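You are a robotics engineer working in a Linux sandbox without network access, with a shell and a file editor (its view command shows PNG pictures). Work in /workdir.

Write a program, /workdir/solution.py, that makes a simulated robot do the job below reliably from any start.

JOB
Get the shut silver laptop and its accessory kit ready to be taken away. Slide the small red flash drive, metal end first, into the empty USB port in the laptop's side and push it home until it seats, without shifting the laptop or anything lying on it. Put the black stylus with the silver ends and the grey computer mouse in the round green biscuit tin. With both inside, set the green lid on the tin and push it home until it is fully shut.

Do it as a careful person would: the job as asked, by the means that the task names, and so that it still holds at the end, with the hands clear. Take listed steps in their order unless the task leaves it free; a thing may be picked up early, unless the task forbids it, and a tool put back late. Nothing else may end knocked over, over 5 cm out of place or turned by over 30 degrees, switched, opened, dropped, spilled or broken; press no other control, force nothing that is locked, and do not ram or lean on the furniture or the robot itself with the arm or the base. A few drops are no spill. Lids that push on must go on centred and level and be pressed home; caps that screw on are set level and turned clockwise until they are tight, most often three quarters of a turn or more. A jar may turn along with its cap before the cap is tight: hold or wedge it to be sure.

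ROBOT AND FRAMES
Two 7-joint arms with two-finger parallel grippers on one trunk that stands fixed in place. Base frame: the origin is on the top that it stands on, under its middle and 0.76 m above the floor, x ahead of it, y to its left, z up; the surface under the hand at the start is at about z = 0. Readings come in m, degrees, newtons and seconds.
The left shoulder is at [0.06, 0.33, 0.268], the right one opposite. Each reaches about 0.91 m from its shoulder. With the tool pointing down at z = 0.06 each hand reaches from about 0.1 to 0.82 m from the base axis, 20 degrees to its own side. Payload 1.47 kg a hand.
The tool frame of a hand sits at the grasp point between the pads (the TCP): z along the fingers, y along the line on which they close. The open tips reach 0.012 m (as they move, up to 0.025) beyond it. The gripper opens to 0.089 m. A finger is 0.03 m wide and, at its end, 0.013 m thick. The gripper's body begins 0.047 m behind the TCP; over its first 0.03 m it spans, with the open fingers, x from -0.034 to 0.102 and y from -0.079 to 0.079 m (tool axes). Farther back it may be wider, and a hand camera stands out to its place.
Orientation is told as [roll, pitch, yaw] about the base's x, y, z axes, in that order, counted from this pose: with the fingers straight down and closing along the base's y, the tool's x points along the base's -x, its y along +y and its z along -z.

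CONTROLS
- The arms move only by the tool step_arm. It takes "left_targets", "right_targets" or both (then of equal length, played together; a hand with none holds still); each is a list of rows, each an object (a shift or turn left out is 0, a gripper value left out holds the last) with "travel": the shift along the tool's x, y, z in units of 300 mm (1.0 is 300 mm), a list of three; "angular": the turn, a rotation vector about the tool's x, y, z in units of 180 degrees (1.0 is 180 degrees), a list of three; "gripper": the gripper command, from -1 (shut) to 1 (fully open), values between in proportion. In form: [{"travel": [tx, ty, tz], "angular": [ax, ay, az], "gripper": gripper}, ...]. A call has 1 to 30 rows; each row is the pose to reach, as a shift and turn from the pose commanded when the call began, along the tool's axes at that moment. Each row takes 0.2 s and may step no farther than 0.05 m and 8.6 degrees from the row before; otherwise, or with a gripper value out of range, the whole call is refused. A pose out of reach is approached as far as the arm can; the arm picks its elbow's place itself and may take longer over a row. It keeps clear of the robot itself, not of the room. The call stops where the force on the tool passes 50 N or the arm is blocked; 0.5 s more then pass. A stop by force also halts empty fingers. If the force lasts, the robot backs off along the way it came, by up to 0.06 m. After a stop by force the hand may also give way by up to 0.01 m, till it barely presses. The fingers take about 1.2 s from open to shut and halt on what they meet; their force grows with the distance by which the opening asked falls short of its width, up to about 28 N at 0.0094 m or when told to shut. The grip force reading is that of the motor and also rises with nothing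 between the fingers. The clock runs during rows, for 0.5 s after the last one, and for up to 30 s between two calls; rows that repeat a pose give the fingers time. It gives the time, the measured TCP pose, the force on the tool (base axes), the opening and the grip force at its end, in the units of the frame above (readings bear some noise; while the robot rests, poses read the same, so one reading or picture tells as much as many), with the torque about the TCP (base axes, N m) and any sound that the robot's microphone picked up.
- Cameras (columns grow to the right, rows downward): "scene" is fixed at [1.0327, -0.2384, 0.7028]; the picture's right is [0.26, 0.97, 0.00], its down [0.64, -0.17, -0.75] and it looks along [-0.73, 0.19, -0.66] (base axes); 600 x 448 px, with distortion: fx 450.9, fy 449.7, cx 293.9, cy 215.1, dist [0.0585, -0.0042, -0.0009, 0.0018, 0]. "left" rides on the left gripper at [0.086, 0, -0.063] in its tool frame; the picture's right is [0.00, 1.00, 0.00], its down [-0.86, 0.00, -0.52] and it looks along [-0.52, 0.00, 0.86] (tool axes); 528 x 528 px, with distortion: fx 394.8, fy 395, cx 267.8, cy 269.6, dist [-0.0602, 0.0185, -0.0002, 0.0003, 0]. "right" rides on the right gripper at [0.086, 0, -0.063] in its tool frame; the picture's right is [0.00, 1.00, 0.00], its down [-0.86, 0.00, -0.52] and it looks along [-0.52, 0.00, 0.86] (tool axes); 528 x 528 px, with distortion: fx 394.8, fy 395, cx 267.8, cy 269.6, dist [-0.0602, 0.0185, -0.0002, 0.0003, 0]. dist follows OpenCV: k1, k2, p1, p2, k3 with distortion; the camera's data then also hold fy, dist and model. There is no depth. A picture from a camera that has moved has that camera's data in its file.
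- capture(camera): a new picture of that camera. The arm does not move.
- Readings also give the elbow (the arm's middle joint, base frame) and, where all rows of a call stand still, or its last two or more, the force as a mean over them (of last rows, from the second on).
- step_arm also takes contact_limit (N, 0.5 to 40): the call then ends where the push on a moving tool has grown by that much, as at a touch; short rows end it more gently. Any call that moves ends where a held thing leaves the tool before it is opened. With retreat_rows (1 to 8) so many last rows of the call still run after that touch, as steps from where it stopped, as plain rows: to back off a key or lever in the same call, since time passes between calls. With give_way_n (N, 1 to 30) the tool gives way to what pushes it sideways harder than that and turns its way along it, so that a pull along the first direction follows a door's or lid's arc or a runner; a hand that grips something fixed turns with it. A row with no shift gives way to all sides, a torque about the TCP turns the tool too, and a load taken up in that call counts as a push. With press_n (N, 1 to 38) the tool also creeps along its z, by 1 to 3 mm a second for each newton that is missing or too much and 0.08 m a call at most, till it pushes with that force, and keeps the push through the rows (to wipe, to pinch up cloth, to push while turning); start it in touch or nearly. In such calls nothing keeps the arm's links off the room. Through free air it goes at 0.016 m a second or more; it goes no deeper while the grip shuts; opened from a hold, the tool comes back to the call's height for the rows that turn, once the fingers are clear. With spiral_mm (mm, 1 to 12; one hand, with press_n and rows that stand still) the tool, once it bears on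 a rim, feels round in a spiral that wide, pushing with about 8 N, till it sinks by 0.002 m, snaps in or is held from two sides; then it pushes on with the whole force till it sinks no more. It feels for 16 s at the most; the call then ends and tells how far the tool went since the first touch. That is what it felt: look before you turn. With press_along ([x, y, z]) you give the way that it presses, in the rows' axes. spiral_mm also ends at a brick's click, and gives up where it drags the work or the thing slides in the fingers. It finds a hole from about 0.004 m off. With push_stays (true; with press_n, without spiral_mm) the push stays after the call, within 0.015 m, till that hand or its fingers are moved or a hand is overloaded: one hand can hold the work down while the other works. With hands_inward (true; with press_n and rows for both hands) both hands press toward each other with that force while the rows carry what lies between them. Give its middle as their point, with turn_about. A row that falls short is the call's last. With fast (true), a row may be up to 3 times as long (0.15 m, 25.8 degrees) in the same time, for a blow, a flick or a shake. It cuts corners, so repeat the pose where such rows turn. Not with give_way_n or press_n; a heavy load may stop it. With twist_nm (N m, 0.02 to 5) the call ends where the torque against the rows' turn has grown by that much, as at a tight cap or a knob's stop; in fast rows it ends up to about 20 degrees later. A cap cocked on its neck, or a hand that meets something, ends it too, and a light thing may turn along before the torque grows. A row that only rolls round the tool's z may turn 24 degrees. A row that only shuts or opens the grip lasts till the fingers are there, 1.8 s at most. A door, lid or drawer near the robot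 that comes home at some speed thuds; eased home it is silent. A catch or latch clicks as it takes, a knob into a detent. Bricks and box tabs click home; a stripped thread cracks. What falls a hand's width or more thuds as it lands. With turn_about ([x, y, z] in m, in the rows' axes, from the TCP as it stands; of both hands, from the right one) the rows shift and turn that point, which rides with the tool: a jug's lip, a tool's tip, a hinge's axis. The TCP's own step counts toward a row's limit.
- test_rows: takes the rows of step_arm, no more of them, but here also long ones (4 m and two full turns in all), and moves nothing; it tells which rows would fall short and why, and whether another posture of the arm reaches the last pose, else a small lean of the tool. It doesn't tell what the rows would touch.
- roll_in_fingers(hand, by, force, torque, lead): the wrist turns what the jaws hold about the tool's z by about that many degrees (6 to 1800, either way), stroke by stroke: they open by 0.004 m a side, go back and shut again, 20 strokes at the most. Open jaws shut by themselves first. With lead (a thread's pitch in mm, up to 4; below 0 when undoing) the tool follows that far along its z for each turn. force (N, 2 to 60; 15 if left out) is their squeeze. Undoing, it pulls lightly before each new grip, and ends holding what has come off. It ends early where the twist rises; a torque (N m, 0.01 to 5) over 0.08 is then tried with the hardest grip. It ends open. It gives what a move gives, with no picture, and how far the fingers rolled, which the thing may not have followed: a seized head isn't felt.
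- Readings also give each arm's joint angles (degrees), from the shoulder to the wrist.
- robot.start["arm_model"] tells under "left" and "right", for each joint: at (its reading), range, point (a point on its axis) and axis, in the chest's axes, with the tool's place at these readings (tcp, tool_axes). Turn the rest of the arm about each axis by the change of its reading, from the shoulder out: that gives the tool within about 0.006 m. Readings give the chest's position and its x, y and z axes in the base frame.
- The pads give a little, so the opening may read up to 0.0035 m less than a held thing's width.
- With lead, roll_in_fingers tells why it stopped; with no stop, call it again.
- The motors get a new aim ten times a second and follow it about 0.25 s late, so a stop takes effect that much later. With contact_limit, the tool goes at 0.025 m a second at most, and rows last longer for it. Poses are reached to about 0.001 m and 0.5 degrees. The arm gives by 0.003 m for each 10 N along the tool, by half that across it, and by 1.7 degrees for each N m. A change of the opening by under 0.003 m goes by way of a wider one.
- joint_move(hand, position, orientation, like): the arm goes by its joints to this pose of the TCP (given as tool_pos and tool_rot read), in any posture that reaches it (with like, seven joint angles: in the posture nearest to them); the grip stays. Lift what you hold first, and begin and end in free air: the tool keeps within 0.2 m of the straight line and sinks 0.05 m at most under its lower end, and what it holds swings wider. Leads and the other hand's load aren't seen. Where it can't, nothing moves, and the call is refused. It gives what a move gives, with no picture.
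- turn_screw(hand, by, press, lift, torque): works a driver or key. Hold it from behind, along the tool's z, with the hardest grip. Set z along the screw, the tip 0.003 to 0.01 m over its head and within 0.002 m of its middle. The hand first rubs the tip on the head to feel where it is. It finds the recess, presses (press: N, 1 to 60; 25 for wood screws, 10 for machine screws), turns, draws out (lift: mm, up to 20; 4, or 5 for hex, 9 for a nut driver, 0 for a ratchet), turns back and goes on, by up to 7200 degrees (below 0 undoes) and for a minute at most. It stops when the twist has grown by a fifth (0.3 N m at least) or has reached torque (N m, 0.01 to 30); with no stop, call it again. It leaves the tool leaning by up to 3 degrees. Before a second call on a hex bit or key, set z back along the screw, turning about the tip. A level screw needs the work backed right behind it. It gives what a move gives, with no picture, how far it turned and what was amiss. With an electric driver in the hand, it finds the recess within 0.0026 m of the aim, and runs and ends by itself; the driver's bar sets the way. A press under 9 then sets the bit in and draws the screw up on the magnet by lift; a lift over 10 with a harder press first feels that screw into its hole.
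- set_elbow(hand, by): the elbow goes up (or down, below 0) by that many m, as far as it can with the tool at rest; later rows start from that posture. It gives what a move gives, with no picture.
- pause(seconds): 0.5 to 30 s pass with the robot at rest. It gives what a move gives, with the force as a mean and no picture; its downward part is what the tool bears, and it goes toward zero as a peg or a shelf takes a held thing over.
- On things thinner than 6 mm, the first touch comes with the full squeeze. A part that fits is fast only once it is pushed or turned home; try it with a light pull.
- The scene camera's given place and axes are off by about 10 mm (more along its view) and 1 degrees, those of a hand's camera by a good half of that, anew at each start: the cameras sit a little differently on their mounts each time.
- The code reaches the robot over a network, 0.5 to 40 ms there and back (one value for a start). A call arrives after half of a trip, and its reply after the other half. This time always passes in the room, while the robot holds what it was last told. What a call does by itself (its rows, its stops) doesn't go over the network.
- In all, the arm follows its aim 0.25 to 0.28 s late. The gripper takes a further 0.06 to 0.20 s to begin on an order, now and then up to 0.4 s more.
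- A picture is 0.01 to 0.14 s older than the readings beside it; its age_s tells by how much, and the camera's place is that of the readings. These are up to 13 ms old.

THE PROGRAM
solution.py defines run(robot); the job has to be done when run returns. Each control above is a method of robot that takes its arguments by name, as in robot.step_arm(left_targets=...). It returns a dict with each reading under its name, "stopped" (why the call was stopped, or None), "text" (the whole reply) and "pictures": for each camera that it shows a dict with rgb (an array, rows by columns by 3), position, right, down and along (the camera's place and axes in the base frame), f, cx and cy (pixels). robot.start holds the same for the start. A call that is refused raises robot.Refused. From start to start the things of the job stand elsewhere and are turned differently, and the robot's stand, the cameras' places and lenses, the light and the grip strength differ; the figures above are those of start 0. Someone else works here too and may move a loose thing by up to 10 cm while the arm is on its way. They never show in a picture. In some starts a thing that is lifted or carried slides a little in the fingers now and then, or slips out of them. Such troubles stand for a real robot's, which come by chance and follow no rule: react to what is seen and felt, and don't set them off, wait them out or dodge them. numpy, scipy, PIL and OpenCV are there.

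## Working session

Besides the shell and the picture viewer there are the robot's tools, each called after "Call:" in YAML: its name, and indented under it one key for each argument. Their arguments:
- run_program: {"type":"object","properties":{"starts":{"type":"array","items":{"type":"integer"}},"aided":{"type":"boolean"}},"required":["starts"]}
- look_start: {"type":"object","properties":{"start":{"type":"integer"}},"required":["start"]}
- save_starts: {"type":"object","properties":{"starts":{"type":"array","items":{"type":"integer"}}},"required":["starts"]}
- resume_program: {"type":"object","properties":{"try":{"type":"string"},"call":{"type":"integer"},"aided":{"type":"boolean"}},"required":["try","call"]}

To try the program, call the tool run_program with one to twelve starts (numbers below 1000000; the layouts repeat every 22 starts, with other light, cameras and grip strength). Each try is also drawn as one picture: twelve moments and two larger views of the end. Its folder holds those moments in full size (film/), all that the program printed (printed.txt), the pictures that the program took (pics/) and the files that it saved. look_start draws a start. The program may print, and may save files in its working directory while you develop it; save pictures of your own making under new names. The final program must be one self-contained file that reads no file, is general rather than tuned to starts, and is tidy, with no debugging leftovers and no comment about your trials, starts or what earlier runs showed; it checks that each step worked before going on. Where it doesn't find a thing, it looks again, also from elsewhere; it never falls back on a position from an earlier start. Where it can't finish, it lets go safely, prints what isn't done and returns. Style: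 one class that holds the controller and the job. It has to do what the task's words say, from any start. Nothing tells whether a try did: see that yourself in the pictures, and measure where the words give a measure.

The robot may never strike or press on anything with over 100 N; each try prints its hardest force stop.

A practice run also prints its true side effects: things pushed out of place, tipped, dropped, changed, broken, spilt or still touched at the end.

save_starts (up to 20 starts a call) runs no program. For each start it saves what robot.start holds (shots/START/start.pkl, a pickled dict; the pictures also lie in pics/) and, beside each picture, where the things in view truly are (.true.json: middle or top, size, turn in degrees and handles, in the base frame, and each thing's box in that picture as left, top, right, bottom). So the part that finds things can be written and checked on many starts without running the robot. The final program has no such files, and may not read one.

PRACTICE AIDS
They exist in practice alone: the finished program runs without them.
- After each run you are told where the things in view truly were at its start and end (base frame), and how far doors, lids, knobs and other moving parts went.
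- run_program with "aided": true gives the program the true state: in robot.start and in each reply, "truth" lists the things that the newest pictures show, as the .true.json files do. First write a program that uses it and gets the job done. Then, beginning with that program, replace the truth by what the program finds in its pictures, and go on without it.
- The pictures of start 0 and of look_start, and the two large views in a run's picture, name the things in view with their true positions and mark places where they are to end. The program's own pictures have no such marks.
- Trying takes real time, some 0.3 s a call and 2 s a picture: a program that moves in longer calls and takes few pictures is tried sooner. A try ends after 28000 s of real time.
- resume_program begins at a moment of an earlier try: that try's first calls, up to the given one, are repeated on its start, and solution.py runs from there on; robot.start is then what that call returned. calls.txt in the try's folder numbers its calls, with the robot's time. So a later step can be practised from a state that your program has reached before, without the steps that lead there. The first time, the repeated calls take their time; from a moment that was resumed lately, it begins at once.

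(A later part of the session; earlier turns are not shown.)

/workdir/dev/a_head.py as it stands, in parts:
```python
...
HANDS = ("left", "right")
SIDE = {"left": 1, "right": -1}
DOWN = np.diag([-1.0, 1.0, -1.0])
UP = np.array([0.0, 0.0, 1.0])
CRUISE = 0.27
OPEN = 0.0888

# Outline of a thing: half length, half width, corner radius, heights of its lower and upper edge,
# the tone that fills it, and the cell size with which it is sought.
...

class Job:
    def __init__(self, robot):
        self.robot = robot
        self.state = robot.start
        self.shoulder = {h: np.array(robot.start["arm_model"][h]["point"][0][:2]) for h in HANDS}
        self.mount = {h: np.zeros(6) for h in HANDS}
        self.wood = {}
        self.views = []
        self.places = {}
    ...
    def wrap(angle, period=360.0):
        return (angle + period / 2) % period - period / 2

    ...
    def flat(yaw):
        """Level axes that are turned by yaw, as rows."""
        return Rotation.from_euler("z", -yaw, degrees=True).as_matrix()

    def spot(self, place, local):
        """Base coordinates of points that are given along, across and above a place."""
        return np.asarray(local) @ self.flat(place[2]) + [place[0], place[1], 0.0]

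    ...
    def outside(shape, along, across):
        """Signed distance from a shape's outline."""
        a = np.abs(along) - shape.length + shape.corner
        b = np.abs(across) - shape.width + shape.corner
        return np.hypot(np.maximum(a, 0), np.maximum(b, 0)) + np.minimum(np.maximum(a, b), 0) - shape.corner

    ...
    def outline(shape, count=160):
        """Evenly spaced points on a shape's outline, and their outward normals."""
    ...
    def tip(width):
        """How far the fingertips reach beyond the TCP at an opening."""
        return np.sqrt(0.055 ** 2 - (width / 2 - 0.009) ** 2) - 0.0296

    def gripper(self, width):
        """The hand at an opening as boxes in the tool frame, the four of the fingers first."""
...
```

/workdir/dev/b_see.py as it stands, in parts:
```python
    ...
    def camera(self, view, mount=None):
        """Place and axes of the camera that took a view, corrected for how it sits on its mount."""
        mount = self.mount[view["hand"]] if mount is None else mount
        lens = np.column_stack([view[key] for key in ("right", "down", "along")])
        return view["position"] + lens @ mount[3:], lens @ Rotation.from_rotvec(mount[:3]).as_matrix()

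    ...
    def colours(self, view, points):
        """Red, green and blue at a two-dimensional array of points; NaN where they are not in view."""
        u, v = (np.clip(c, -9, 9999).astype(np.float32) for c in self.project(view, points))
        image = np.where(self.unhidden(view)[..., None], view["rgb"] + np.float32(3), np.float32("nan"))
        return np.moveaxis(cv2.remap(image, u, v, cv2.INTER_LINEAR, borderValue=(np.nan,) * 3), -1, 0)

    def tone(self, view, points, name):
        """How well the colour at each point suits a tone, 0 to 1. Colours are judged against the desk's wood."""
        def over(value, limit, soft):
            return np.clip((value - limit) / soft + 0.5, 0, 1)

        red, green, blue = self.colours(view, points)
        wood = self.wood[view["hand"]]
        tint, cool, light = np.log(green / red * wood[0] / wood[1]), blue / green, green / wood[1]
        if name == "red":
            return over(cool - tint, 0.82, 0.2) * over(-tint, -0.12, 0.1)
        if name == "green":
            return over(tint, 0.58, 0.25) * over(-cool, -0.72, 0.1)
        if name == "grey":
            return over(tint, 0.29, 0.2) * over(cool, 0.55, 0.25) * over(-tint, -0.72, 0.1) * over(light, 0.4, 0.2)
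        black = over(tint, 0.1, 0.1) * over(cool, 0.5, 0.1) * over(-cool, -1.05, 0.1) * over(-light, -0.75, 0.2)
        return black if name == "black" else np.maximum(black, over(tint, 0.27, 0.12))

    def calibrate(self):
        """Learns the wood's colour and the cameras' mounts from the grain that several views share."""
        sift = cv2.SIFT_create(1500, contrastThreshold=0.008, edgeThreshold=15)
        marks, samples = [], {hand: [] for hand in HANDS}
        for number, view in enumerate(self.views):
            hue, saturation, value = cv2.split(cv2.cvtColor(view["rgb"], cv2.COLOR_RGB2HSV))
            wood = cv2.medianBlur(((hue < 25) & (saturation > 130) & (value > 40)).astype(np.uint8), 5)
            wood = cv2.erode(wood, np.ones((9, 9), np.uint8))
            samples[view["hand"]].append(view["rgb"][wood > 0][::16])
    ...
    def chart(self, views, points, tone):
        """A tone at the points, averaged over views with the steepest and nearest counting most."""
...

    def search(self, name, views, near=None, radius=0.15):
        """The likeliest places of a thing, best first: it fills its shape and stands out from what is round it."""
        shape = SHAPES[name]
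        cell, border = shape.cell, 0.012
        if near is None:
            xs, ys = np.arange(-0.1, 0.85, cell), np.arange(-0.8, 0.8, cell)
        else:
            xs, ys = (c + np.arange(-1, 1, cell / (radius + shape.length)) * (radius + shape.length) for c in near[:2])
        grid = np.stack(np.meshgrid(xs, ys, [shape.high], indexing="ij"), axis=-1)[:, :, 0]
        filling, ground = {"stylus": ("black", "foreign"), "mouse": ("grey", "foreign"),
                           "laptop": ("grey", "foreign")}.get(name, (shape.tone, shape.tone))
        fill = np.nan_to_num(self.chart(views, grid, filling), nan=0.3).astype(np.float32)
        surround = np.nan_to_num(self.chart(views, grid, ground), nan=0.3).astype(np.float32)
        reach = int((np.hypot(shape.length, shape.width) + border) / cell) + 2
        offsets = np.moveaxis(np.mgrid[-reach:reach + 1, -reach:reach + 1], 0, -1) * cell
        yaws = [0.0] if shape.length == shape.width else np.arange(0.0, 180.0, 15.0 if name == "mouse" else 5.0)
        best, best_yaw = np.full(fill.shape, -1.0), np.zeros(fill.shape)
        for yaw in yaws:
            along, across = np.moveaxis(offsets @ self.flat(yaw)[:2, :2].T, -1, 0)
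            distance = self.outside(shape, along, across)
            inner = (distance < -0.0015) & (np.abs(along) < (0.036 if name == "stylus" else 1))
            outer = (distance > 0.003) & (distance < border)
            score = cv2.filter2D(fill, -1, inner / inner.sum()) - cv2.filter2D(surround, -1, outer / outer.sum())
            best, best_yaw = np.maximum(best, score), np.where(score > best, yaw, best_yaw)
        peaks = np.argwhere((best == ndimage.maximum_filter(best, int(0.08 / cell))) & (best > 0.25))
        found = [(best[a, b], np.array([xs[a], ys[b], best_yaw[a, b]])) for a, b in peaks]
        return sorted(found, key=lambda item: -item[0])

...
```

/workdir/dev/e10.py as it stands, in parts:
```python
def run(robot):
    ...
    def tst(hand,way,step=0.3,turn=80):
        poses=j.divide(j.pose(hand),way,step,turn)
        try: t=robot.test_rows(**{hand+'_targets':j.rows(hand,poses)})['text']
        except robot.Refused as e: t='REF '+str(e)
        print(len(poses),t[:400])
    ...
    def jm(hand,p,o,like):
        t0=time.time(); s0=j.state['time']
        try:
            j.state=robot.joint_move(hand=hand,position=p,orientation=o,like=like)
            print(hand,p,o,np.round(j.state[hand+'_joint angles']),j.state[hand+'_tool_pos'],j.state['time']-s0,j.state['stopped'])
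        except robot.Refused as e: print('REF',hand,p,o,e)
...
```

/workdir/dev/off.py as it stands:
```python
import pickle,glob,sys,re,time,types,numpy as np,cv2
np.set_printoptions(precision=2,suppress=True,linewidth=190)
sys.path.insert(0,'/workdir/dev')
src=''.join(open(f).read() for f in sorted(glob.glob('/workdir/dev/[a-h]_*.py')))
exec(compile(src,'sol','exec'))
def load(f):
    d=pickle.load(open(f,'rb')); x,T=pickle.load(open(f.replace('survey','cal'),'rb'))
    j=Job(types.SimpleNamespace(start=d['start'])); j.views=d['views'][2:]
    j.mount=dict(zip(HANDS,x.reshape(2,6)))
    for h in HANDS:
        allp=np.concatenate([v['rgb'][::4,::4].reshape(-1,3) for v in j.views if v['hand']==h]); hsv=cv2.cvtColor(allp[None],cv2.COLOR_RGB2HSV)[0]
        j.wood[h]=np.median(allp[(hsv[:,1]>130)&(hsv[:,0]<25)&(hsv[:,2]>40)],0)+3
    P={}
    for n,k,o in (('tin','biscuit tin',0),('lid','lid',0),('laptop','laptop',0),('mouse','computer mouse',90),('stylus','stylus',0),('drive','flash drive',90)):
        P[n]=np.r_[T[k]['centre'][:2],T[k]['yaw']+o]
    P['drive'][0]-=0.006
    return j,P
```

View /workdir/dev/m.png

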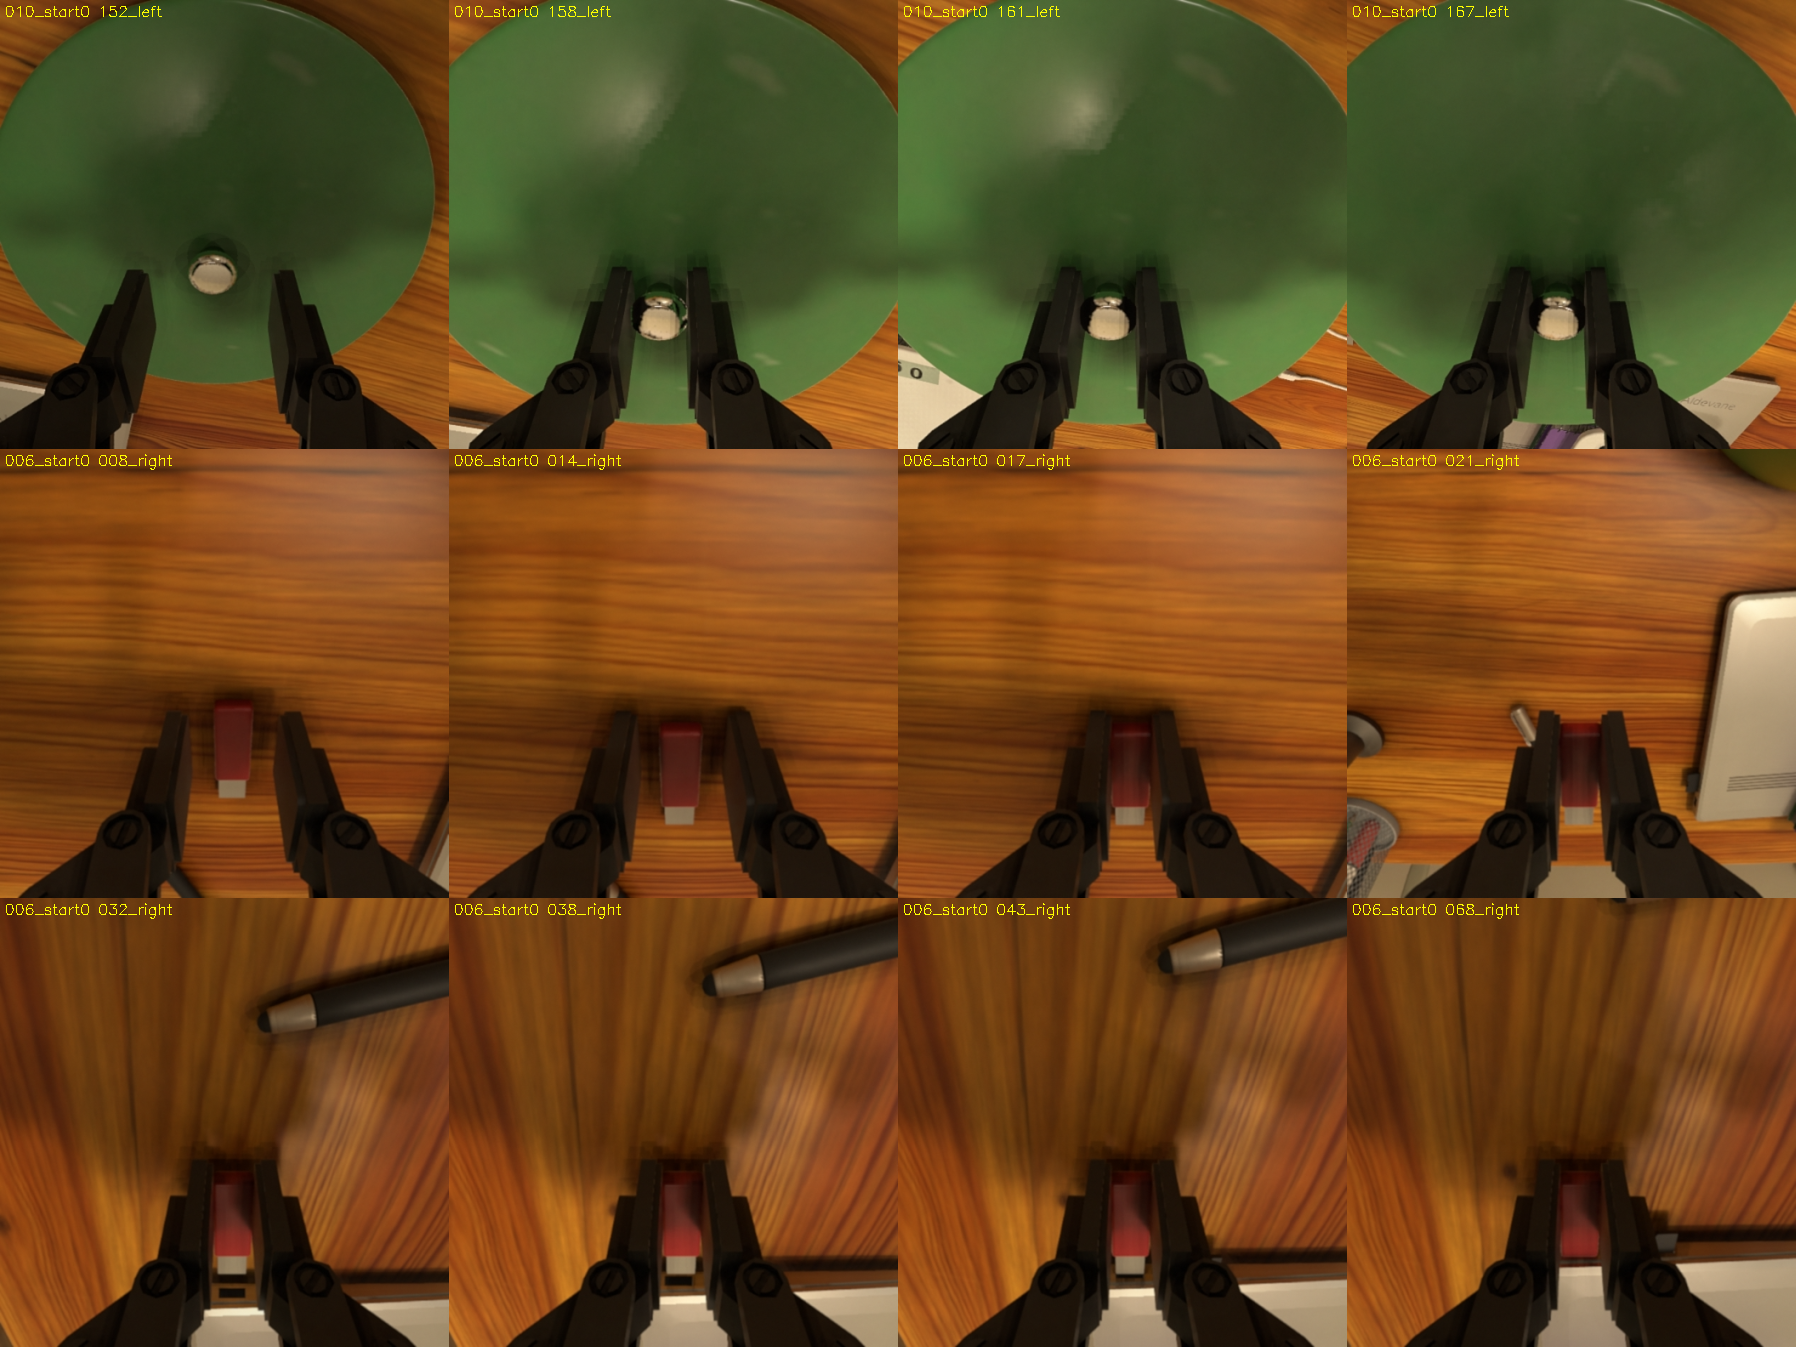

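```bash
cd /workdir/dev; python3 - <<'E'
s=open('b_see.py').read()
a=s.index('    def tone(self'); b=s.index('    def calibrate')
s=s[:a]+'''    def tone(self, view, points, name):
        """How well the colour at each point suits a tone, 0 to 1. Colours are judged against the desk's wood."""
        def over(value, limit, soft):
            return np.clip((value - limit) / soft + 0.5, 0, 1)

        red, green, blue = self.colours(view, points)
        wood = self.wood[view["hand"]]
        tint, cool, light = np.log(green / red * wood[0] / wood[1]), blue / green, green / wood[1]
        if name == "wood":
            return over(-tint, -0.22, 0.05) * over(-cool, -0.48, 0.05)
        if name == "green":
            return over(tint, 0.55, 0.3) * over(-cool, -0.74, 0.1)
        if name == "grey":
            return over(tint, 0.29, 0.2) * over(cool, 0.55, 0.25) * over(-tint, -0.72, 0.1) * over(light, 0.4, 0.2)
        shades = {"red": over(cool - tint, 0.82, 0.2) * over(-tint, -0.12, 0.1),
                  "black": over(tint, 0.1, 0.1) * over(cool, 0.5, 0.1) * over(-cool, -1.05, 0.1) * over(-light, -0.75, 0.2)}
        shades["neutral"] = np.maximum(shades["black"], over(tint, 0.27, 0.12))
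        shades["any"] = np.maximum(shades["neutral"], shades["red"])
        return shades[name]

'''+s[b:]
a=s.index('    def search(self')
s=s[:a]+'''    def search(self, name, views, near=None):
        """The likeliest places of a thing, best first: it fills its shape and stands out from what is round it."""
        shape = SHAPES[name]
        cell, border = shape.cell, 0.012
        if near is None:
            xs, ys = np.arange(-0.1, 0.85, cell), np.arange(-0.8, 0.8, cell)
        else:
            xs, ys = (np.arange(c - 0.14 - shape.length, c + 0.14 + shape.length, cell) for c in near[:2])
        grid = np.stack(np.meshgrid(xs, ys, [shape.high], indexing="ij"), axis=-1)[:, :, 0]
        fill, surround = (np.nan_to_num(self.chart(views, grid, tone), nan=0.3).astype(np.float32)
                          for tone in (shape.fill, shape.surround))
        reach = int((np.hypot(shape.length, shape.width) + border) / cell) + 2
        offsets = np.moveaxis(np.mgrid[-reach:reach + 1, -reach:reach + 1], 0, -1) * cell
        yaws = [0.0] if shape.length == shape.width else np.arange(0.0, 180.0, 5.0)
        best, best_yaw = np.full(fill.shape, -1.0), np.zeros(fill.shape)
        for yaw in yaws:
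            along, across = np.moveaxis(offsets @ self.flat(yaw)[:2, :2].T, -1, 0)
            distance = self.outside(shape, along, across)
            inner = (distance < -0.0015) & (np.abs(along) < (0.036 if name == "stylus" else 1))
            outer = (distance > 0.003) & (distance < border)
            score = cv2.filter2D(fill, -1, inner / inner.sum()) * (1 - cv2.filter2D(surround, -1, outer / outer.sum())) ** 2
            best, best_yaw = np.maximum(best, score), np.where(score > best, yaw, best_yaw)
        peaks = np.argwhere((best == ndimage.maximum_filter(best, int(0.08 / cell))) & (best > 0.2))
        found = [(best[a, b], np.array([xs[a], ys[b], best_yaw[a, b]])) for a, b in peaks]
        return sorted(found, key=lambda item: -item[0])[:3]

    def edges(self, view, points, normals, span, tone):
        """Where a tone ends along each normal (NaN if it does not), and which of the points are in view."""
        steps = np.linspace(-span, span, 41)
        profile = self.tone(view, points[:, None] + normals[:, None] * steps[:, None], tone)
        seen = np.isfinite(profile).all(axis=1)
        fall = np.nan_to_num(-np.diff(profile, axis=1))
        strength = ndimage.convolve1d(fall, np.ones(19), axis=1, mode="constant")
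        window = np.abs(np.arange(40) - strength.argmax(axis=1)[:, None]) <= 9
        drop = np.maximum(fall, 0) * window + 1e-9
        shift = drop @ (steps[1:] + steps[:-1]) / 2 / drop.sum(axis=1)
        return np.where(seen & (strength.max(axis=1) > 0.5), shift, np.nan), seen

    def trace(self, shape, view, place):
        """Fits a shape's outline to the edges in a view: its place, and how much of the outline agrees."""
        points, normals = self.outline(shape)
        place = np.array(place, float)
        for span in shape.cell * np.array([4.0, 2.0, 1.0]):
            facing = normals @ self.flat(place[2])
            rim = self.spot(place, points)
            rim[:, 2] = np.where(np.einsum("ni,ni->n", facing, self.camera(view)[0] - rim) > 0, shape.low, shape.high)
            shift, seen = self.edges(view, rim, facing, span, shape.edge)
            found = np.isfinite(shift)
            if found.mean() < 0.15:
                return place, 0.0
            design = np.column_stack([facing[:, :2], np.cross(points, normals)[:, 2], np.ones(len(points))])[found]
            fit = least_squares(lambda x: np.r_[design @ x - shift[found], x * [0.1, 0.1, 0.003, 2]], np.zeros(4),
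                                loss="cauchy", f_scale=span / 5, x_scale=[1e-3, 1e-3, 1e-2, 1e-3]).x
            place += [fit[0], fit[1], np.degrees(fit[2])]
        agree = np.sum(np.abs(design @ fit - shift[found]) < 0.6 * span)
        return place, agree / max(seen.sum(), 0.55 * len(points))

    def locate(self, name, views, near=None):
        """Notes where the views show a thing, if they do."""
        shape = SHAPES[name]
        guesses = self.search(name, views, near) + ([] if near is None else [(0.5, near)])
        best = 0.0
        for score, guess in guesses:
            traces = [self.trace(shape, view, guess) for view in views]
            traces = sorted((t for t in traces if t[1] > 0.45), key=lambda t: -t[1])[:3]
            if not traces:
                continue
            place = np.median([t[0] for t in traces], axis=0)
            if name == "drive":
                ends = self.spot(place, list(product((0.026, -0.026), (-0.003, 0, 0.003), [0.005]))).reshape(2, 3, 3)
                metal = np.nan_to_num(self.chart(views, ends, "grey")).mean(axis=1)
                place[2] += 180.0 * metal.argmax()
                score *= metal.max() > 0.3
            if score > 0 and score + 2 * traces[0][1] > best:
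                best, self.places[name] = score + 2 * traces[0][1], place
            self.log('  cand', name, round(score, 2), round(traces[0][1], 2), place)
        return best > 0

    def port_in(self, view, side, reach):
        """The middle of a port's dark mouth within reach of a place on the laptop's side, or None."""
        cell = 0.0002
        along, up = np.arange(-reach - 0.008, reach + 0.008, cell), np.arange(-0.003, 0.021, cell)
        grid = self.spot(side, np.stack(np.meshgrid([0.0], along, up, indexing="ij"), axis=-1)[0])
        shade = np.log(self.colours(view, grid).sum(axis=0))

        def patch(wide, high, sideways, upward):
            size = (round(wide / cell), round(high / cell))
            mean = ndimage.uniform_filter(np.nan_to_num(shade), size) / np.maximum(
                ndimage.uniform_filter(np.isfinite(shade) * 1.0, size), 1e-6)
            return ndimage.shift(mean, (-sideways / cell, -upward / cell), order=1)

        mouth = np.maximum.reduce([patch(0.004, 0.003, k, 0) for k in (-0.0036, 0, 0.0036)])
        frame = [patch(0.001, 0.003, k * 0.007, 0) for k in (-1, 1)] + [patch(0.010, 0.001, 0, k * 0.0034) for k in (-1, 1)]
        score = np.where(np.isfinite(shade), np.minimum.reduce(frame) - mouth, 0)
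        a, b = np.unravel_index(score.argmax(), score.shape)
        self.dbg = shade, score
        self.log('  port score', score[a, b], along[a], up[b])
        if score[a, b] < 0.3:
            return None
        labels = ndimage.label(score > 0.7 * score[a, b])[0]
        origin = self.camera(view)[0]
        ray = grid[labels == labels[a, b]].mean(axis=0) - origin
        return np.r_[(origin + ray * (PORT_HEIGHT - origin[2]) / ray[2])[:2], side[2]]
'''
open('b_see.py','w').write(s)
s=open('a_head.py').read()
a=s.index('# Outline of a thing'); b=s.index('class Job')
s=s[:a]+'''CARRY = 0.165
PORT_HEIGHT = 0.009
PLUG_LENGTH = 0.012
TIN_FLOOR = 0.004
LID_RISE = 0.071

# A thing's outline (half length, half width, corner radius, heights of its lower and upper edge), the tones
# that fill it, that must not surround it and that end at its edge, and the cell size with which it is sought.
Shape = namedtuple("Shape", "length width corner low high fill surround edge cell")
SHAPES = {
    "tin": Shape(0.098, 0.098, 0.098, 0.085, 0.085, "grey", "grey", "grey", 0.004),
    "lid": Shape(0.101, 0.101, 0.101, 0.005, 0.012, "green", "green", "green", 0.004),
    "laptop": Shape(0.1625, 0.1135, 0.01, 0.007, 0.014, "neutral", "any", "neutral", 0.005),
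    "mouse": Shape(0.056, 0.0315, 0.03, 0.01, 0.02, "grey", "any", "grey", 0.005),
    "stylus": Shape(0.061, 0.0047, 0.002, 0.0045, 0.0045, "black", "any", "neutral", 0.002),
    "drive": Shape(0.020, 0.0075, 0.001, 0.001, 0.007, "red", "any", "red", 0.002),
}

# How a thing is taken: opening on the way down, opening when held, height of the lowest fingertip corner, and
# the shifts along it, turns from its axis, pitches and rolls of the hand that will do, the preferred one first.
Hold = namedtuple("Hold", "opening width height shifts turns pitches rolls")
HOLDS = {
    "drive": Hold(0.032, 0.0146, 0.001, [-0.013], [0], [0], [0]),
    "stylus": Hold(0.028, 0.0085, 0.001, [0, 0.02, -0.02], [0, 180], [12, 0, 25, -15, 38], [0]),
    "mouse": Hold(0.084, 0.061, 0.005, [0, 0.012, -0.012], [0, 180, 15, -15, 165, 195], [12, 0, 25, -12, 35], [0, 10, -10]),
    "lid": Hold(0.046, 0.0213, 0.019, [0], range(0, 360, 30), [0, 12, -12, 24, -24], [0]),
}


'''+s[b:]
open('a_head.py','w').write(s)
E
cat > c_move.py <<'E'

    # ---------------------------------------------------------------- moving

    def pose(self, hand):
        turn = Rotation.from_euler("xyz", self.state[hand + "_tool_rot"], degrees=True).as_matrix()
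        angles = Rotation.from_matrix(DOWN @ turn @ DOWN).as_euler("ZYX", degrees=True)
        return np.r_[self.state[hand + "_tool_pos"], angles * [-1, 1, 1]]

    def width(self, hand):
        return self.state[hand + "_grip_width"]

    @staticmethod
    def raised(pose, height):
        return np.r_[pose[:2], height, pose[3:]]

    def polar(self, hand, point):
        """Distance and bearing of a point from a hand's shoulder."""
        dx, dy = point[:2] - self.shoulder[hand]
        return np.hypot(dx, dy), np.degrees(np.arctan2(dy, dx))

    def twist(self, hand, pose):
        """The roll of the wrist at a pose when the elbow is straight up."""
        return self.wrap(self.polar(hand, pose)[1] - pose[3] + 180.0)

    def strain(self, hand, pose):
        """How far a pose is from those that the arm reaches with ease."""
        radius = self.polar(hand, pose[:3] - 0.25 * self.axes(pose)[:, 2])[0]
        twist = abs(self.twist(hand, pose))
        return (abs(radius - 0.42) + 20 * max(0.23 - radius, radius - 0.68, 0)
                + twist / 900 + max(twist - 160, 0) / 30)

    def divide(self, start, path, step, turn):
        poses = []
        for end in path:
            gap = end - start
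            count = int(np.ceil(max(np.linalg.norm(gap[:3]) / step, np.linalg.norm(gap[3:]) / turn, 1)))
            poses += [start + gap * (k + 1) / count for k in range(count)]
            start = end
        return poses

    def rows(self, hand, poses):
        here = self.pose(hand)
        axes, turn, rows = self.axes(here), np.zeros(3), []
        for pose in poses:
            short = Rotation.from_matrix(axes.T @ self.axes(pose)).as_rotvec() / np.pi
            long = short * (1 - 2 / max(np.linalg.norm(short), 1e-9))
            turn = long if np.linalg.norm(long - turn) < np.linalg.norm(short - turn) else short
            rows.append({"travel": ((pose[:3] - here[:3]) @ axes / 0.3).tolist(), "angular": turn.tolist()})
        return {hand + "_targets": rows}

    def nearest(self, hand, pose):
        """The same pose, with its yaw counted the short way from the hand's."""
        yaw = self.pose(hand)[3]
        return np.r_[pose[:3], yaw + self.wrap(pose[3] - yaw), pose[4:]]

    def reaches(self, hand, path, any_posture=False):
        poses = path if any_posture else self.divide(self.pose(hand), path, 0.2, 45.0)
        try:
            text = self.robot.test_rows(**self.rows(hand, poses))["text"]
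        except self.robot.Refused as e:
            self.log('  test refused', e)
            return False
        return "every row is in reach" in text or (any_posture and "another posture of the arm reaches" in text)

    def follow(self, hand, path, step=0.03, **options):
        """Moves along a path; False if the hand was stopped or fell short."""
        poses = self.divide(self.pose(hand), path, step, 7.0)
        while poses:
            part, poses = self.divide(self.pose(hand), [self.nearest(hand, poses[0])], 0.045, 8.0) + poses[1:24], poses[24:]
            self.state = self.robot.step_arm(**self.rows(hand, part), **options)
            if self.state["stopped"] or "out of reach" in self.state["text"]:
                self.log('  stop', hand, self.pose(hand), self.state["stopped"], self.state.get('heard'), '' if self.state["stopped"] else self.state["text"][:200])
                return False
        return True

    def move(self, hand, pose, step=0.03, **options):
        return self.follow(hand, [self.nearest(hand, pose)], step, **options)

    def rise(self, hand, height=CRUISE):
        if self.pose(hand)[2] < height - 0.005:
            self.move(hand, self.raised(self.pose(hand), height))

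    def grip(self, hand, width):
        row = {"gripper": float(np.clip(2 * width / OPEN - 1, -1, 1))}
        self.state = self.robot.step_arm(**{hand + "_targets": [row] * 3})

    def swing(self, hand, pose):
        """Goes by the joints, high over the desk, to the plainest posture for a pose."""
        self.rise(hand)
        side = SIDE[hand]
        like = [-side * self.polar(hand, pose)[1], -10.0, 0.0, 110.0, 0.0, 80.0, -side * self.twist(hand, pose)]
        turn = Rotation.from_matrix(self.axes(pose) @ DOWN).as_euler("xyz", degrees=True)
        try:
            self.state = self.robot.joint_move(hand=hand, position=pose[:3].tolist(), orientation=turn.tolist(),
                                               like=[float(angle) for angle in like])
        except self.robot.Refused as e:
            self.log('  swing refused', hand, pose, e)
            return False
        return not self.state["stopped"]

    def park(self, hand):
        """Turns an arm out to its own side, where it is in nobody's way."""
        (x, y), side = self.shoulder[hand], SIDE[hand]
        rest = np.array([x + 0.06, y + side * 0.44, 0.34, -side * 95.0, 0, 0])
        if np.linalg.norm(self.pose(hand)[:3] - rest[:3]) > 0.02 and not self.swing(hand, rest):
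            self.swing(hand, np.array([x + 0.36, y, 0.34, 180.0, 0, 0]))
            self.swing(hand, rest)

    def hover(self, hand, pose):
        """Brings a hand to a high pose with the other one out of the way."""
        self.park(HANDS[hand == "left"])
        if self.swing(hand, pose):
            return True
        x, y = self.shoulder[hand]
        return (self.reaches(hand, [pose], any_posture=True)
                and self.swing(hand, np.array([x + 0.36, y, 0.34, 180.0, 0, 0])) and self.swing(hand, pose))

    def ways(self, hand, goal, height):
        """Paths to over a goal at a height, round the arm's own foot, one for each way that the wrist can turn."""
        start = self.raised(self.pose(hand), height)
        (near, bearing), (far, heading) = self.polar(hand, start), self.polar(hand, goal)
        sweep = self.wrap(heading - bearing)
        joint = -SIDE[hand] * self.state[hand + "_joint angles"][6]
        twist = joint + self.wrap(self.twist(hand, start) - joint) + sweep
        turns = [self.wrap(goal[3] - start[3]) + full for full in (0, -360, 360)]
        for turn in sorted((t for t in turns if abs(twist - t) < 215), key=lambda t: abs(twist - t) + 0.15 * abs(t)):
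            end = np.r_[goal[:2], height, start[3] + turn, goal[4:]]
            shares = np.linspace(0, 1, int(abs(sweep) // 15) + 2)
            way = start + shares[:, None] * (end - start)
            angles = np.radians(bearing + shares * sweep)
            way[:, :2] = self.shoulder[hand] + ((near + shares * (far - near)) * [np.cos(angles), np.sin(angles)]).T
            yield list(way)

    def carry(self, hand, goals, height=CARRY):
        """Carries what is held to over the first goal that the hand can then go down to, and returns that goal."""
        for goal in goals:
            for way in self.ways(hand, goal, height):
                if self.reaches(hand, way + [self.raised(way[-1], goal[2])]):
                    return goal if self.follow(hand, way) else None
        for goal in goals:
            if (self.reaches(hand, [goal], any_posture=True) and self.hover(hand, self.raised(goal, CRUISE))
                    and self.reaches(hand, [self.nearest(hand, goal)])):
                return goal if self.move(hand, self.raised(goal, height)) else None
        return None

    def lower(self, hand, goal, force=3.0):
        """Goes down to a pose or till it touches, slowly at the end; tells how far above the pose it ended."""
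        if self.pose(hand)[2] < goal[2] + 0.012 or self.move(hand, self.raised(goal, goal[2] + 0.008), contact_limit=force):
            self.move(hand, goal, 0.0015, contact_limit=force)
        return self.pose(hand)[2] - goal[2]

    # ---------------------------------------------------------------- looking

    def look(self, hand):
        self.state = self.robot.pause(seconds=0.5)
        picture = self.robot.capture(camera=hand)["pictures"][hand]
        self.views.append(dict(picture, hand=hand, pose=self.pose(hand), width=self.width(hand)))
        return self.views[-1]

    def survey(self):
        """Looks over the desk with both hands from places all round, and returns the views."""
        stations = [(0.40, 0.25, 0.30, 85, 10, 0), (0.33, 0.13, 0.34, 180, 0, 0), (0.60, 0.12, 0.34, 170, 20, 0),
                    (0.42, 0.26, 0.27, 180, 10, 18), (0.42, 0.24, 0.27, 265, 0, -15), (0.60, 0.42, 0.36, 190, 20, 0),
                    (0.38, 0.52, 0.34, 180, 5, 0)]
        views = []
        for hand in sorted(HANDS, key=lambda h: -abs(self.pose(h)[1])):
            side = SIDE[hand]
            if self.width(hand) < OPEN - 0.005:
                self.rise(hand)
                self.grip(hand, OPEN)
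            for x, y, z, yaw, pitch, roll in stations:
                if self.hover(hand, np.array([x, side * y, z, -side * yaw, pitch, side * roll])):
                    views.append(self.look(hand))
        return views

    def vantages(self, place, hands=HANDS):
        """Hands and poses from which a camera looks steeply down on a place, the easiest first."""
        options = []
        for hand, twist, pitch in product(hands, range(-120, 121, 40), (24, 12, 0)):
            pose = np.array([0, 0, 0.3, self.polar(hand, place)[1] + 180.0 - twist, pitch, 0])
            lens, ray = np.array([[0.086, 0, -0.063], [-0.42, 0, 0.91]]) @ self.axes(pose).T
            pose[:2] = place[:2] - (lens - ray * (pose[2] + lens[2]) / ray[2])[:2]
            options.append((self.strain(hand, pose) - pitch / 100, hand, pose))
        return [option[1:] for option in sorted(options, key=lambda option: option[0])]

    def inspect(self, name, hands=HANDS):
        """Looks for a thing from above its last place, and then once more from another side."""
        tried = []
        for hand, pose in self.vantages(self.places[name], hands)[:12]:
            if len(tried) < 2 and all(abs(self.wrap(pose[3] - yaw)) > 60 for yaw in tried) and self.hover(hand, pose):
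                self.grip(hand, OPEN)
                if self.locate(name, [self.look(hand)], self.places[name]):
                    return True
                tried.append(pose[3])
        return False

    def find(self, name, hands=HANDS):
        """Finds a thing afresh: where it last was, or else anywhere on the desk."""
        if not (name in self.places and self.inspect(name, hands)) and not self.locate(name, self.survey()):
            raise RuntimeError(f"the {name} was not found")
E
cat > d_job.py <<'E'

    # ---------------------------------------------------------------- taking things

    def hull(self, width, margin=0.0):
        """Points through the hand at an opening, in the tool frame."""
        spans = ([np.linspace(min(s) - margin, max(s) + margin, int(np.ptp(s) / 0.02) + 2) for s in box]
                 for box in self.gripper(width))
        return np.concatenate([list(product(*span)) for span in spans])

    def crowding(self, poses, width):
        """For each pose, how many points of the hand lie where no view has shown the bare desk behind them."""
        hull = self.hull(width, 0.003)
        points = np.array([pose[:3] + hull @ self.axes(pose).T for pose in poses])
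        free = (points[..., 2] < 0.004) | (points[..., 2] > 0.18)
        for view in self.views:
            free |= self.tone(view, points, "wood") > 0.9
        return np.sum(~free * np.clip(1.3 - points[..., 2] / 0.14, 0.1, 1), axis=1)

    def tin_gap(self, pose, hull):
        """The least distance between the tin's wall and points that ride with a pose."""
        points = pose[:3] + hull @ self.axes(pose).T
        radial = np.linalg.norm(points[:, :2] - self.places["tin"][:2], axis=1) - SHAPES["tin"].length
        return radial, points[:, 2] - SHAPES["tin"].high

    def grasp(self, name, style):
        """The pose that takes a thing, at its present place, in a style of (shift, turn, pitch, roll)."""
        hold, place = HOLDS[name], self.places[name]
        shift, turn, pitch, roll = style
        pose = np.array([0, 0, 0, (0 if name == "lid" else place[2]) + turn, pitch, roll], float)
        sines = np.abs(np.sin(np.radians([pitch, roll])))
        height = hold.height + sines @ [0.015, hold.width / 2 + 0.013]
        inset = 0.01 if name in ("mouse", "lid") else 0.0
        axis = self.axes(pose)[:, 2]
        pose[:3] = self.spot(place, [shift, 0, height]) - axis * self.tip(hold.width) + axis * [1, 1, 0] * inset
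        return pose

    def approach(self, name, hands, failed):
        """Hovers over the best grasp that a hand can go down to, and returns that hand and the grasp's style."""
        hold = HOLDS[name]
        styles = list(product(hold.shifts, hold.turns, hold.pitches, hold.rolls))
        poses = [self.grasp(name, style) for style in styles]
        hull, options = self.hull(hold.opening), []
        for style, pose, crowding in zip(styles, poses, self.crowding(poses, hold.opening)):
            radial, above = self.tin_gap(pose, hull)
            shift, turn, pitch, roll = style
            cost = (crowding / 8 + 5 * np.any((radial < 0.004) & (above < 0.004)) + 15 * abs(shift)
                    + abs(self.wrap(turn, 30 if name == "lid" else 180)) / 15 + abs(pitch - hold.pitches[0]) / 40 + abs(roll) / 12)
            options += [(cost + self.strain(hand, pose) + 2 * failed.count((hand, style)), hand, style, pose, crowding) for hand in hands]
        for cost, hand, style, pose, crowding in sorted(options, key=lambda option: option[0])[:150]:
            self.park(HANDS[hand == "left"])
            if abs(self.width(hand) - hold.opening) > 0.003:
                self.rise(hand)
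                self.grip(hand, hold.opening)
            if (self.reaches(hand, [pose], any_posture=True) and self.hover(hand, self.raised(pose, CRUISE))
                    and self.reaches(hand, [self.nearest(hand, pose)])):
                self.log('approach', name, hand, style, 'cost', round(cost, 2), 'crowd', round(crowding, 1), np.round(self.state[hand + "_joint angles"]))
                return hand, style
        raise RuntimeError(f"the {name} is out of reach")

    def holds(self, hand, name):
        return abs(self.width(hand) - HOLDS[name].width) < 0.002 + 0.12 * HOLDS[name].width

    def descend(self, hand, name, style):
        """Goes down to a grasp by stages, looking at each; False if the thing is no longer where it was."""
        for height in (CRUISE, 0.11, None):
            goal = self.grasp(name, style)
            if height is None and self.lower(hand, goal) > 0.003:
                return False
            if height == 0.11 and not self.move(hand, self.raised(goal, height), 0.045, contact_limit=4.0):
                return False
            before = self.places[name]
            if not self.locate(name, [self.look(hand)], before):
                return False
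            shift = self.grasp(name, style) - goal
            self.log(' descend', name, height, 'shift', shift * [1000, 1000, 1000, 1, 1, 1])
            if np.linalg.norm(shift[:2]) > (0.015 if height else 0.006) or abs(self.wrap(shift[3])) > 12:
                return False
        return True

    def pick(self, name, hands=HANDS):
        """Takes a thing from the desk and returns the hand that holds it."""
        failed = []
        for _ in range(6):
            hand, style = self.approach(name, hands, failed)
            place = self.places[name]
            if self.descend(hand, name, style):
                self.grip(hand, 0.0)
                self.log(' closed', name, self.width(hand), self.pose(hand))
                if self.holds(hand, name):
                    return hand
                self.grip(hand, HOLDS[name].opening)
            self.rise(hand)
            self.find(name)
            if np.linalg.norm(self.places[name][:2] - place[:2]) < 0.01:
                failed.append((hand, style))
        raise RuntimeError(f"the {name} could not be picked up")

    def let_go(self, hand, room=0.014):
        """Opens the fingers a little and lifts the hand clear."""
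        self.grip(hand, self.width(hand) + room)
        self.rise(hand)

    def set_down(self, hand, height):
        """Lowers what is held onto whatever is under it and lets go."""
        self.lower(hand, self.raised(self.pose(hand), height - 0.002), 2.0)
        self.let_go(hand)

    # ---------------------------------------------------------------- the flash drive

    def port_pose(self, port, gap, height=0.03):
        return np.r_[self.spot(port, [-gap, 0, height]), port[2], 0, 0]

    def find_port(self):
        """Looks along the laptop's sides, the one nearer the drive first; a port's yaw points into the laptop."""
        laptop = self.places["laptop"]
        sides = [np.r_[self.spot(laptop, [sign * SHAPES["laptop"].length, 0, 0])[:2], laptop[2] + 90 * (1 + sign)]
                 for sign in (1, -1)]
        sides.sort(key=lambda side: np.linalg.norm(side[:2] - self.places["drive"][:2]))
        for side, shift in product(sides, (0.0, -0.06, 0.06)):
            pose = self.port_pose(np.r_[self.spot(side, [0, shift, 0])[:2], side[2]], 0.07, 0.08)
            for hand in sorted(HANDS, key=lambda h: self.strain(h, pose)):
                if self.hover(hand, self.raised(pose, CRUISE)) and self.reaches(hand, [self.nearest(hand, pose)]):
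                    self.grip(hand, OPEN)
                    self.move(hand, pose, contact_limit=3.0)
                    port = self.port_in(self.look(hand), side, SHAPES["laptop"].width - 0.01)
                    self.log('port', port)
                    if port is not None:
                        return port
                    break
        raise RuntimeError("no empty port was found")

    def drive_in_hand(self, view, line):
        """Where the red body begins and ends along a line (start, way) that is given in the tool frame."""
        steps = np.arange(-0.04, 0.04, 0.0002)
        local = line[0] + steps[:, None, None] * line[1] + np.linspace(-0.003, 0.003, 7)[:, None] * [0, 1, 0]
        red = np.nan_to_num(self.tone(view, view["pose"][:3] + local @ self.axes(view["pose"]).T, "red")).mean(axis=1)
        inside = steps[red > 0.5]
        return np.array([inside[0], inside[-1]]) if len(inside) > 50 else np.full(2, np.nan)

    def plug_in(self):
        port = self.find_port()
        seat = self.port_pose(port, 0.033)
        for _ in range(6):
            for hand in HANDS:
                self.park(hand)
            hands = [h for h in HANDS if self.polar(h, seat)[0] < 0.72 and self.reaches(h, [seat], any_posture=True)]
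            hand = self.pick("drive", hands)
            if self.insert(hand, port):
                return
            self.find("drive")
        raise RuntimeError("the drive would not seat in the port")

    def insert(self, hand, port):
        """Takes the drive that has just been gripped to the port and pushes it home; lets go in any case."""
        taken, drive = self.pose(hand), self.places["drive"]
        axes = self.axes(taken)
        line = (self.spot(drive, [0, 0, 0.007]) - taken[:3]) @ axes * [1, 0, 1], -np.eye(3)[0]
        ends = self.drive_in_hand(self.look(hand), line)
        nose = SHAPES["drive"].length + PLUG_LENGTH - line[0][0]
        height = taken[2] + PORT_HEIGHT - 0.0035
        self.log('in hand', line[0], ends, nose)

        def before(gap):
            return self.port_pose(port, nose + gap, height) + [0, 0, 0, 0, taken[4], 0]

        near = np.linalg.norm(taken[:2] - before(0.016)[:2]) < 0.04 and abs(self.wrap(taken[3] - port[2])) < 20
        ready = (self.carry(hand, [before(0.016)], height + 0.005 if near else CARRY) is not None
                 and self.holds(hand, "drive") and self.lower(hand, before(0.016)) < 0.002)
        if ready:
            view = self.look(hand)
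            slide = self.drive_in_hand(view, line) - ends
            seen = self.port_in(view, port, 0.005)
            self.log('at port: slide', slide * 1000, 'port', seen, port, self.pose(hand))
            port = port if seen is None else seen
            ready = np.abs(slide).max() < 0.0012
        if ready:
            self.move(hand, before(0.0025), 0.003, contact_limit=3.0)
            self.log(' before', self.pose(hand), before(0.0025))
            self.state = self.robot.step_arm(**{hand + "_targets": [{}] * 5}, press_n=7.0,
                                             press_along=[-1.0, 0.0, 0.0], spiral_mm=3.0)
            depth = (self.pose(hand) - before(0.0))[:3] @ self.flat(port[2])[0]
            self.log(' pressed', depth, self.pose(hand), self.state.get("heard"), self.state["stopped"], self.state["text"][:300])
            slide = self.drive_in_hand(self.look(hand), line) - ends
            self.log(' slide', slide * 1000)
            if depth > PLUG_LENGTH - 0.002:
                self.grip(hand, 0.026)
                self.move(hand, before(0.01))
                self.look(hand)
                self.rise(hand)
                return True
            self.move(hand, before(0.016), 0.004)
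        if self.holds(hand, "drive"):
            self.set_down(hand, taken[2])
        self.places["drive"] = np.r_[self.pose(hand)[:2], self.pose(hand)[3]]
        return False

    # ---------------------------------------------------------------- the tin

    def berths(self, hand, name, taken):
        """Poses that lay what is held on the tin's floor with room for the hand, the best first."""
        shape, tin = SHAPES[name], self.places["tin"]
        body = (self.spot(self.places[name], self.outline(shape, 24)[0]) - taken[:3]) @ self.axes(taken)
        hull = np.r_[self.hull(self.width(hand) + 0.012), body]
        fits = []
        for along, across, roll in product(np.arange(-0.03, 0.031, 0.005), np.arange(-0.055, 0.056, 0.005),
                                           (0, 12, -12) if name == "stylus" else (0,)):
            pose = np.r_[tin[:2] + [along, across], taken[2] + TIN_FLOOR + abs(roll) * 0.0003, 0, taken[4], taken[5] + roll]
            radial, above = self.tin_gap(pose, hull)
            room = np.maximum(-radial, above).min()
            fits.append((100 * max(0.012 - room, 0) + abs(roll) / 100, pose, room))
        options = []
        for yaw in taken[3] + np.arange(0.0, 360.0, 15.0):
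            choices = []
            for cost, pose, room in fits:
                goal = np.r_[self.spot([*tin[:2], yaw], [*(pose[:2] - tin[:2]), pose[2]]), yaw, pose[4:]]
                if cost < min(fit[0] for fit in fits) + 0.6:
                    choices.append((cost + self.clash(name, goal, body), goal, room))
            cost, goal, room = min(choices, key=lambda choice: choice[0])
            turn = abs(self.twist(hand, goal) - self.twist(hand, taken))
            options.append((cost + self.strain(hand, goal) + turn / 500, goal, room))
        options.sort(key=lambda option: option[0])
        self.log('berth', name, options[0], tin)
        return [option[1] for option in options], body

    def clash(self, name, goal, body):
        """The cost of laying a thing where it takes the other's room: the stylus belongs at the wall."""
        points = goal[:3] + body @ self.axes(goal).T
        if name == "stylus":
            return -15 * np.linalg.norm(points[:, :2] - self.places["tin"][:2], axis=1).min()
        gaps = np.linalg.norm(points[:, None, :2] - self.packed[None, :, :2], axis=2)
        return 30 * max(0.022 - gaps.min(), 0) + 1.0 * (np.linalg.norm(self.packed[:, :2] - points[:, :2].mean(axis=0), axis=1).min() < 0.03)

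    def stow(self, name):
        for _ in range(5):
            hand = self.pick(name)
            taken = self.pose(hand)
            for _ in range(3):
                tin = self.places["tin"]
                goals, body = self.berths(hand, name, taken)
                goal = self.carry(hand, goals)
                if goal is None or not self.holds(hand, name):
                    break
                seen = self.locate("tin", [self.look(hand)], tin)
                self.log(' tin seen', seen, (self.places["tin"] - tin) * 1000)
                if seen and np.linalg.norm(self.places["tin"][:2] - tin[:2]) < 0.004:
                    left = self.lower(hand, self.raised(goal, goal[2] - 0.001), 2.0)
                    self.log(' lowered', left, self.width(hand))
                    if left < 0.02:
                        self.let_go(hand, 0.012)
                        self.packed = goal[:3] + body @ self.axes(goal).T
                        self.look(hand)
                        return
                    self.rise(hand, CARRY)
            if self.holds(hand, name):
                self.carry(hand, [taken])
                self.set_down(hand, taken[2])
            self.find("tin")
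            self.find(name)
        raise RuntimeError(f"the {name} could not be put in the tin")

    def shut_tin(self):
        self.find("tin")
        self.log('tin', self.places["tin"])
        hand = self.pick("lid")
        taken, lid = self.pose(hand), self.places["lid"]
        self.look(hand)
        offset = (np.r_[lid[:2], taken[2]] - taken[:3]) @ self.flat(taken[3]).T * [1, 0, 0]
        tin = self.places["tin"]
        goals = [np.r_[self.spot([*tin[:2], yaw], [-offset[0], 0, taken[2] + LID_RISE]), yaw, taken[4], 0]
                 for yaw in taken[3] + np.arange(0.0, 360.0, 15.0)]
        goals.sort(key=lambda goal: self.strain(hand, goal) + abs(self.wrap(goal[3] - taken[3])) / 300)
        goal = self.carry(hand, goals)
        self.look(hand)
        left = self.lower(hand, goal, 3.0)
        self.log('lid lowered', left, offset, self.pose(hand), goal)
        down = self.axes(self.pose(hand)).T @ -UP
        options = dict(spiral_mm=6.0) if left > 0.009 else {}
        self.state = self.robot.step_arm(**{hand + "_targets": [{}] * 5}, press_n=15.0, press_along=down.tolist(), **options)
        self.log(' pressed', self.pose(hand) - goal, self.state.get("heard"), self.state["stopped"], self.state["text"][:300])
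        self.look(hand)
        self.let_go(hand, 0.02)
        self.look(hand)

    def run(self):
        views = self.survey()
        self.calibrate()
        for name in SHAPES:
            if not self.locate(name, views):
                self.find(name)
        self.plug_in()
        self.stow("stylus")
        self.stow("mouse")
        self.shut_tin()
        for hand in HANDS:
            self.park(hand)
E
cat > z_dev.py <<'E'

    def log(self, *a):
        np.set_printoptions(precision=4, suppress=True, linewidth=200)
        print(f"[{self.state['time']:.0f}]", *a, file=self.logfile, flush=True)


def run(robot):
    import pickle, traceback
    job = Job(robot)
    job.logfile = open('log.txt', 'w')
    try:
        job.run()
    except Exception:
        traceback.print_exc(file=job.logfile)
        print(traceback.format_exc()[-600:])
    job.logfile.close()
    pickle.dump(dict(views=[{k: v for k, v in w.items() if k != 'mask'} for w in job.views], mount=job.mount, wood=job.wood, places=job.places,
                     start={k: v for k, v in robot.start.items() if k != 'pictures'}), open('all.pkl', 'wb'))
E
cat > mk.sh <<'E'
cd /workdir/dev; cat a_head.py b_see.py c_move.py d_job.py z_dev.py > ../solution.py; python3 -m py_compile ../solution.py
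E
sed -i "s#exec(compile(src,'sol','exec'))#exec(compile(src,'sol','exec'))\nJob.log=lambda self,*a: print(*a) if getattr(self,'verbose',0) else None#" off.py
cat > t1.py <<'E'
from off import *
for f in sorted(glob.glob('/workdir/runs/01[45]*/survey.pkl')):
    j,P=load(f); t0=time.time(); out=f[14:25]
    for n in SHAPES:
        L=[]; j.log=lambda *a:L.append(a[2:])
        ok=j.locate(n,j.views); e=j.places[n]-P[n]
        oth=[l[:2] for l in L if np.linalg.norm(l[2][:2]-P[n][:2])>0.02]; me=[l[:2] for l in L if np.linalg.norm(l[2][:2]-P[n][:2])<=0.02]
        out+=f" | {n} {me[0][0]:.2f}/{me[0][1]:.2f} {np.linalg.norm(e[:2])*1000:.1f}"+(f" {j.wrap(e[2],360 if n=='drive' else 180):.1f}" if n not in('tin','lid') else '')+''.join(f" o{a:.2f}/{b:.2f}" for a,b in oth[:1])
    print(out,round(time.time()-t0))
E
python3 t1.py
```

```text
014_start0/ | tin 0.99/1.00 0.0 | lid 0.93/1.00 0.5 | laptop 0.63/0.85 1.3 -0.1 o0.53/0.71 | mouse 0.89/0.88 2.4 -5.0 | stylus 0.93/0.79 2.2 -0.5 | drive 0.83/1.00 0.6 0.1 30
014_start23 | tin 0.98/1.00 0.4 | lid 0.94/1.00 1.3 | laptop 0.58/0.88 0.6 -0.0 | mouse 0.75/0.89 8.4 1.2 | stylus 0.81/0.81 2.5 0.6 | drive 0.77/1.00 0.8 0.1 28
015_start22 | tin 0.99/1.00 0.4 | lid 0.92/1.00 1.1 | laptop 0.63/0.85 1.5 -0.1 o0.52/0.74 | mouse 0.88/0.84 3.4 -1.0 | stylus 0.91/0.76 3.6 -0.2 o0.38/0.46 | drive 0.84/1.00 1.2 0.0 29
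015_start25 | tin 0.96/1.00 0.6 | lid 0.94/1.00 0.4 | laptop 0.61/0.96 0.7 0.0 o0.53/0.73 | mouse 0.82/0.98 5.8 -4.6 o0.40/0.55 | stylus 0.85/0.90 3.1 -0.0 | drive 0.83/1.00 1.2 0.5 27
015_start26 | tin 0.81/0.91 0.6 | lid 0.96/1.00 0.9 | laptop 0.62/0.82 1.6 0.1 o0.54/0.53 | mouse 0.94/0.92 0.2 0.4 o0.44/0.64 | stylus 0.83/0.94 1.7 -0.7 | drive 0.83/1.00 0.8 0.0 27
015_start29 | tin 0.98/1.00 0.6 | lid 0.94/1.00 1.2 | laptop 0.62/0.76 0.9 -0.1 o0.60/0.64 | mouse 0.91/0.66 1.3 -3.7 o0.55/0.78 | stylus 0.91/0.74 5.5 0.1 | drive 0.83/1.00 1.1 0.3 26
015_start34 | tin 0.94/1.00 0.9 | lid 0.91/1.00 0.2 | laptop 0.58/0.81 0.8 0.1 | mouse 0.66/0.85 2.8 0.1 | stylus 0.88/0.97 2.4 0.5 | drive 0.80/1.00 0.7 0.1 o0.00/0.76 26
015_start35 | tin 0.99/1.00 1.1 | lid 0.91/1.00 0.9 | laptop 0.62/0.86 1.6 -0.1 o0.56/0.52 | mouse 0.90/0.94 2.5 0.3 | stylus 0.90/0.79 3.4 0.2 o0.39/0.46 | drive 0.83/1.00 0.2 -0.3 27
015_start39 | tin 0.85/0.89 0.5 | lid 0.95/0.99 1.6 | laptop 0.61/0.78 0.5 0.0 o0.60/0.66 | mouse 0.84/0.76 2.9 -3.4 o0.37/0.51 | stylus 0.86/0.77 2.7 0.3 | drive 0.68/0.99 0.5 0.4 28
015_start42 | tin 0.87/0.94 0.2 | lid 0.93/1.00 1.1 | laptop 0.59/0.81 0.7 -0.1 o0.52/0.52 | mouse 0.93/0.98 0.9 1.1 | stylus 0.89/0.85 4.6 -0.2 | drive 0.81/0.98 1.3 0.1 28
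```

```bash
cd /workdir/dev; sed -i 's/if score > 0 and score + 2 \* traces\[0\]\[1\] > best:/if score * traces[0][1] > best:/; s/best, self.places\[name\] = score + 2 \* traces\[0\]\[1\], place/best, self.places[name] = score * traces[0][1], place/' b_see.py; sh mk.sh
```

```text
(no output)
```

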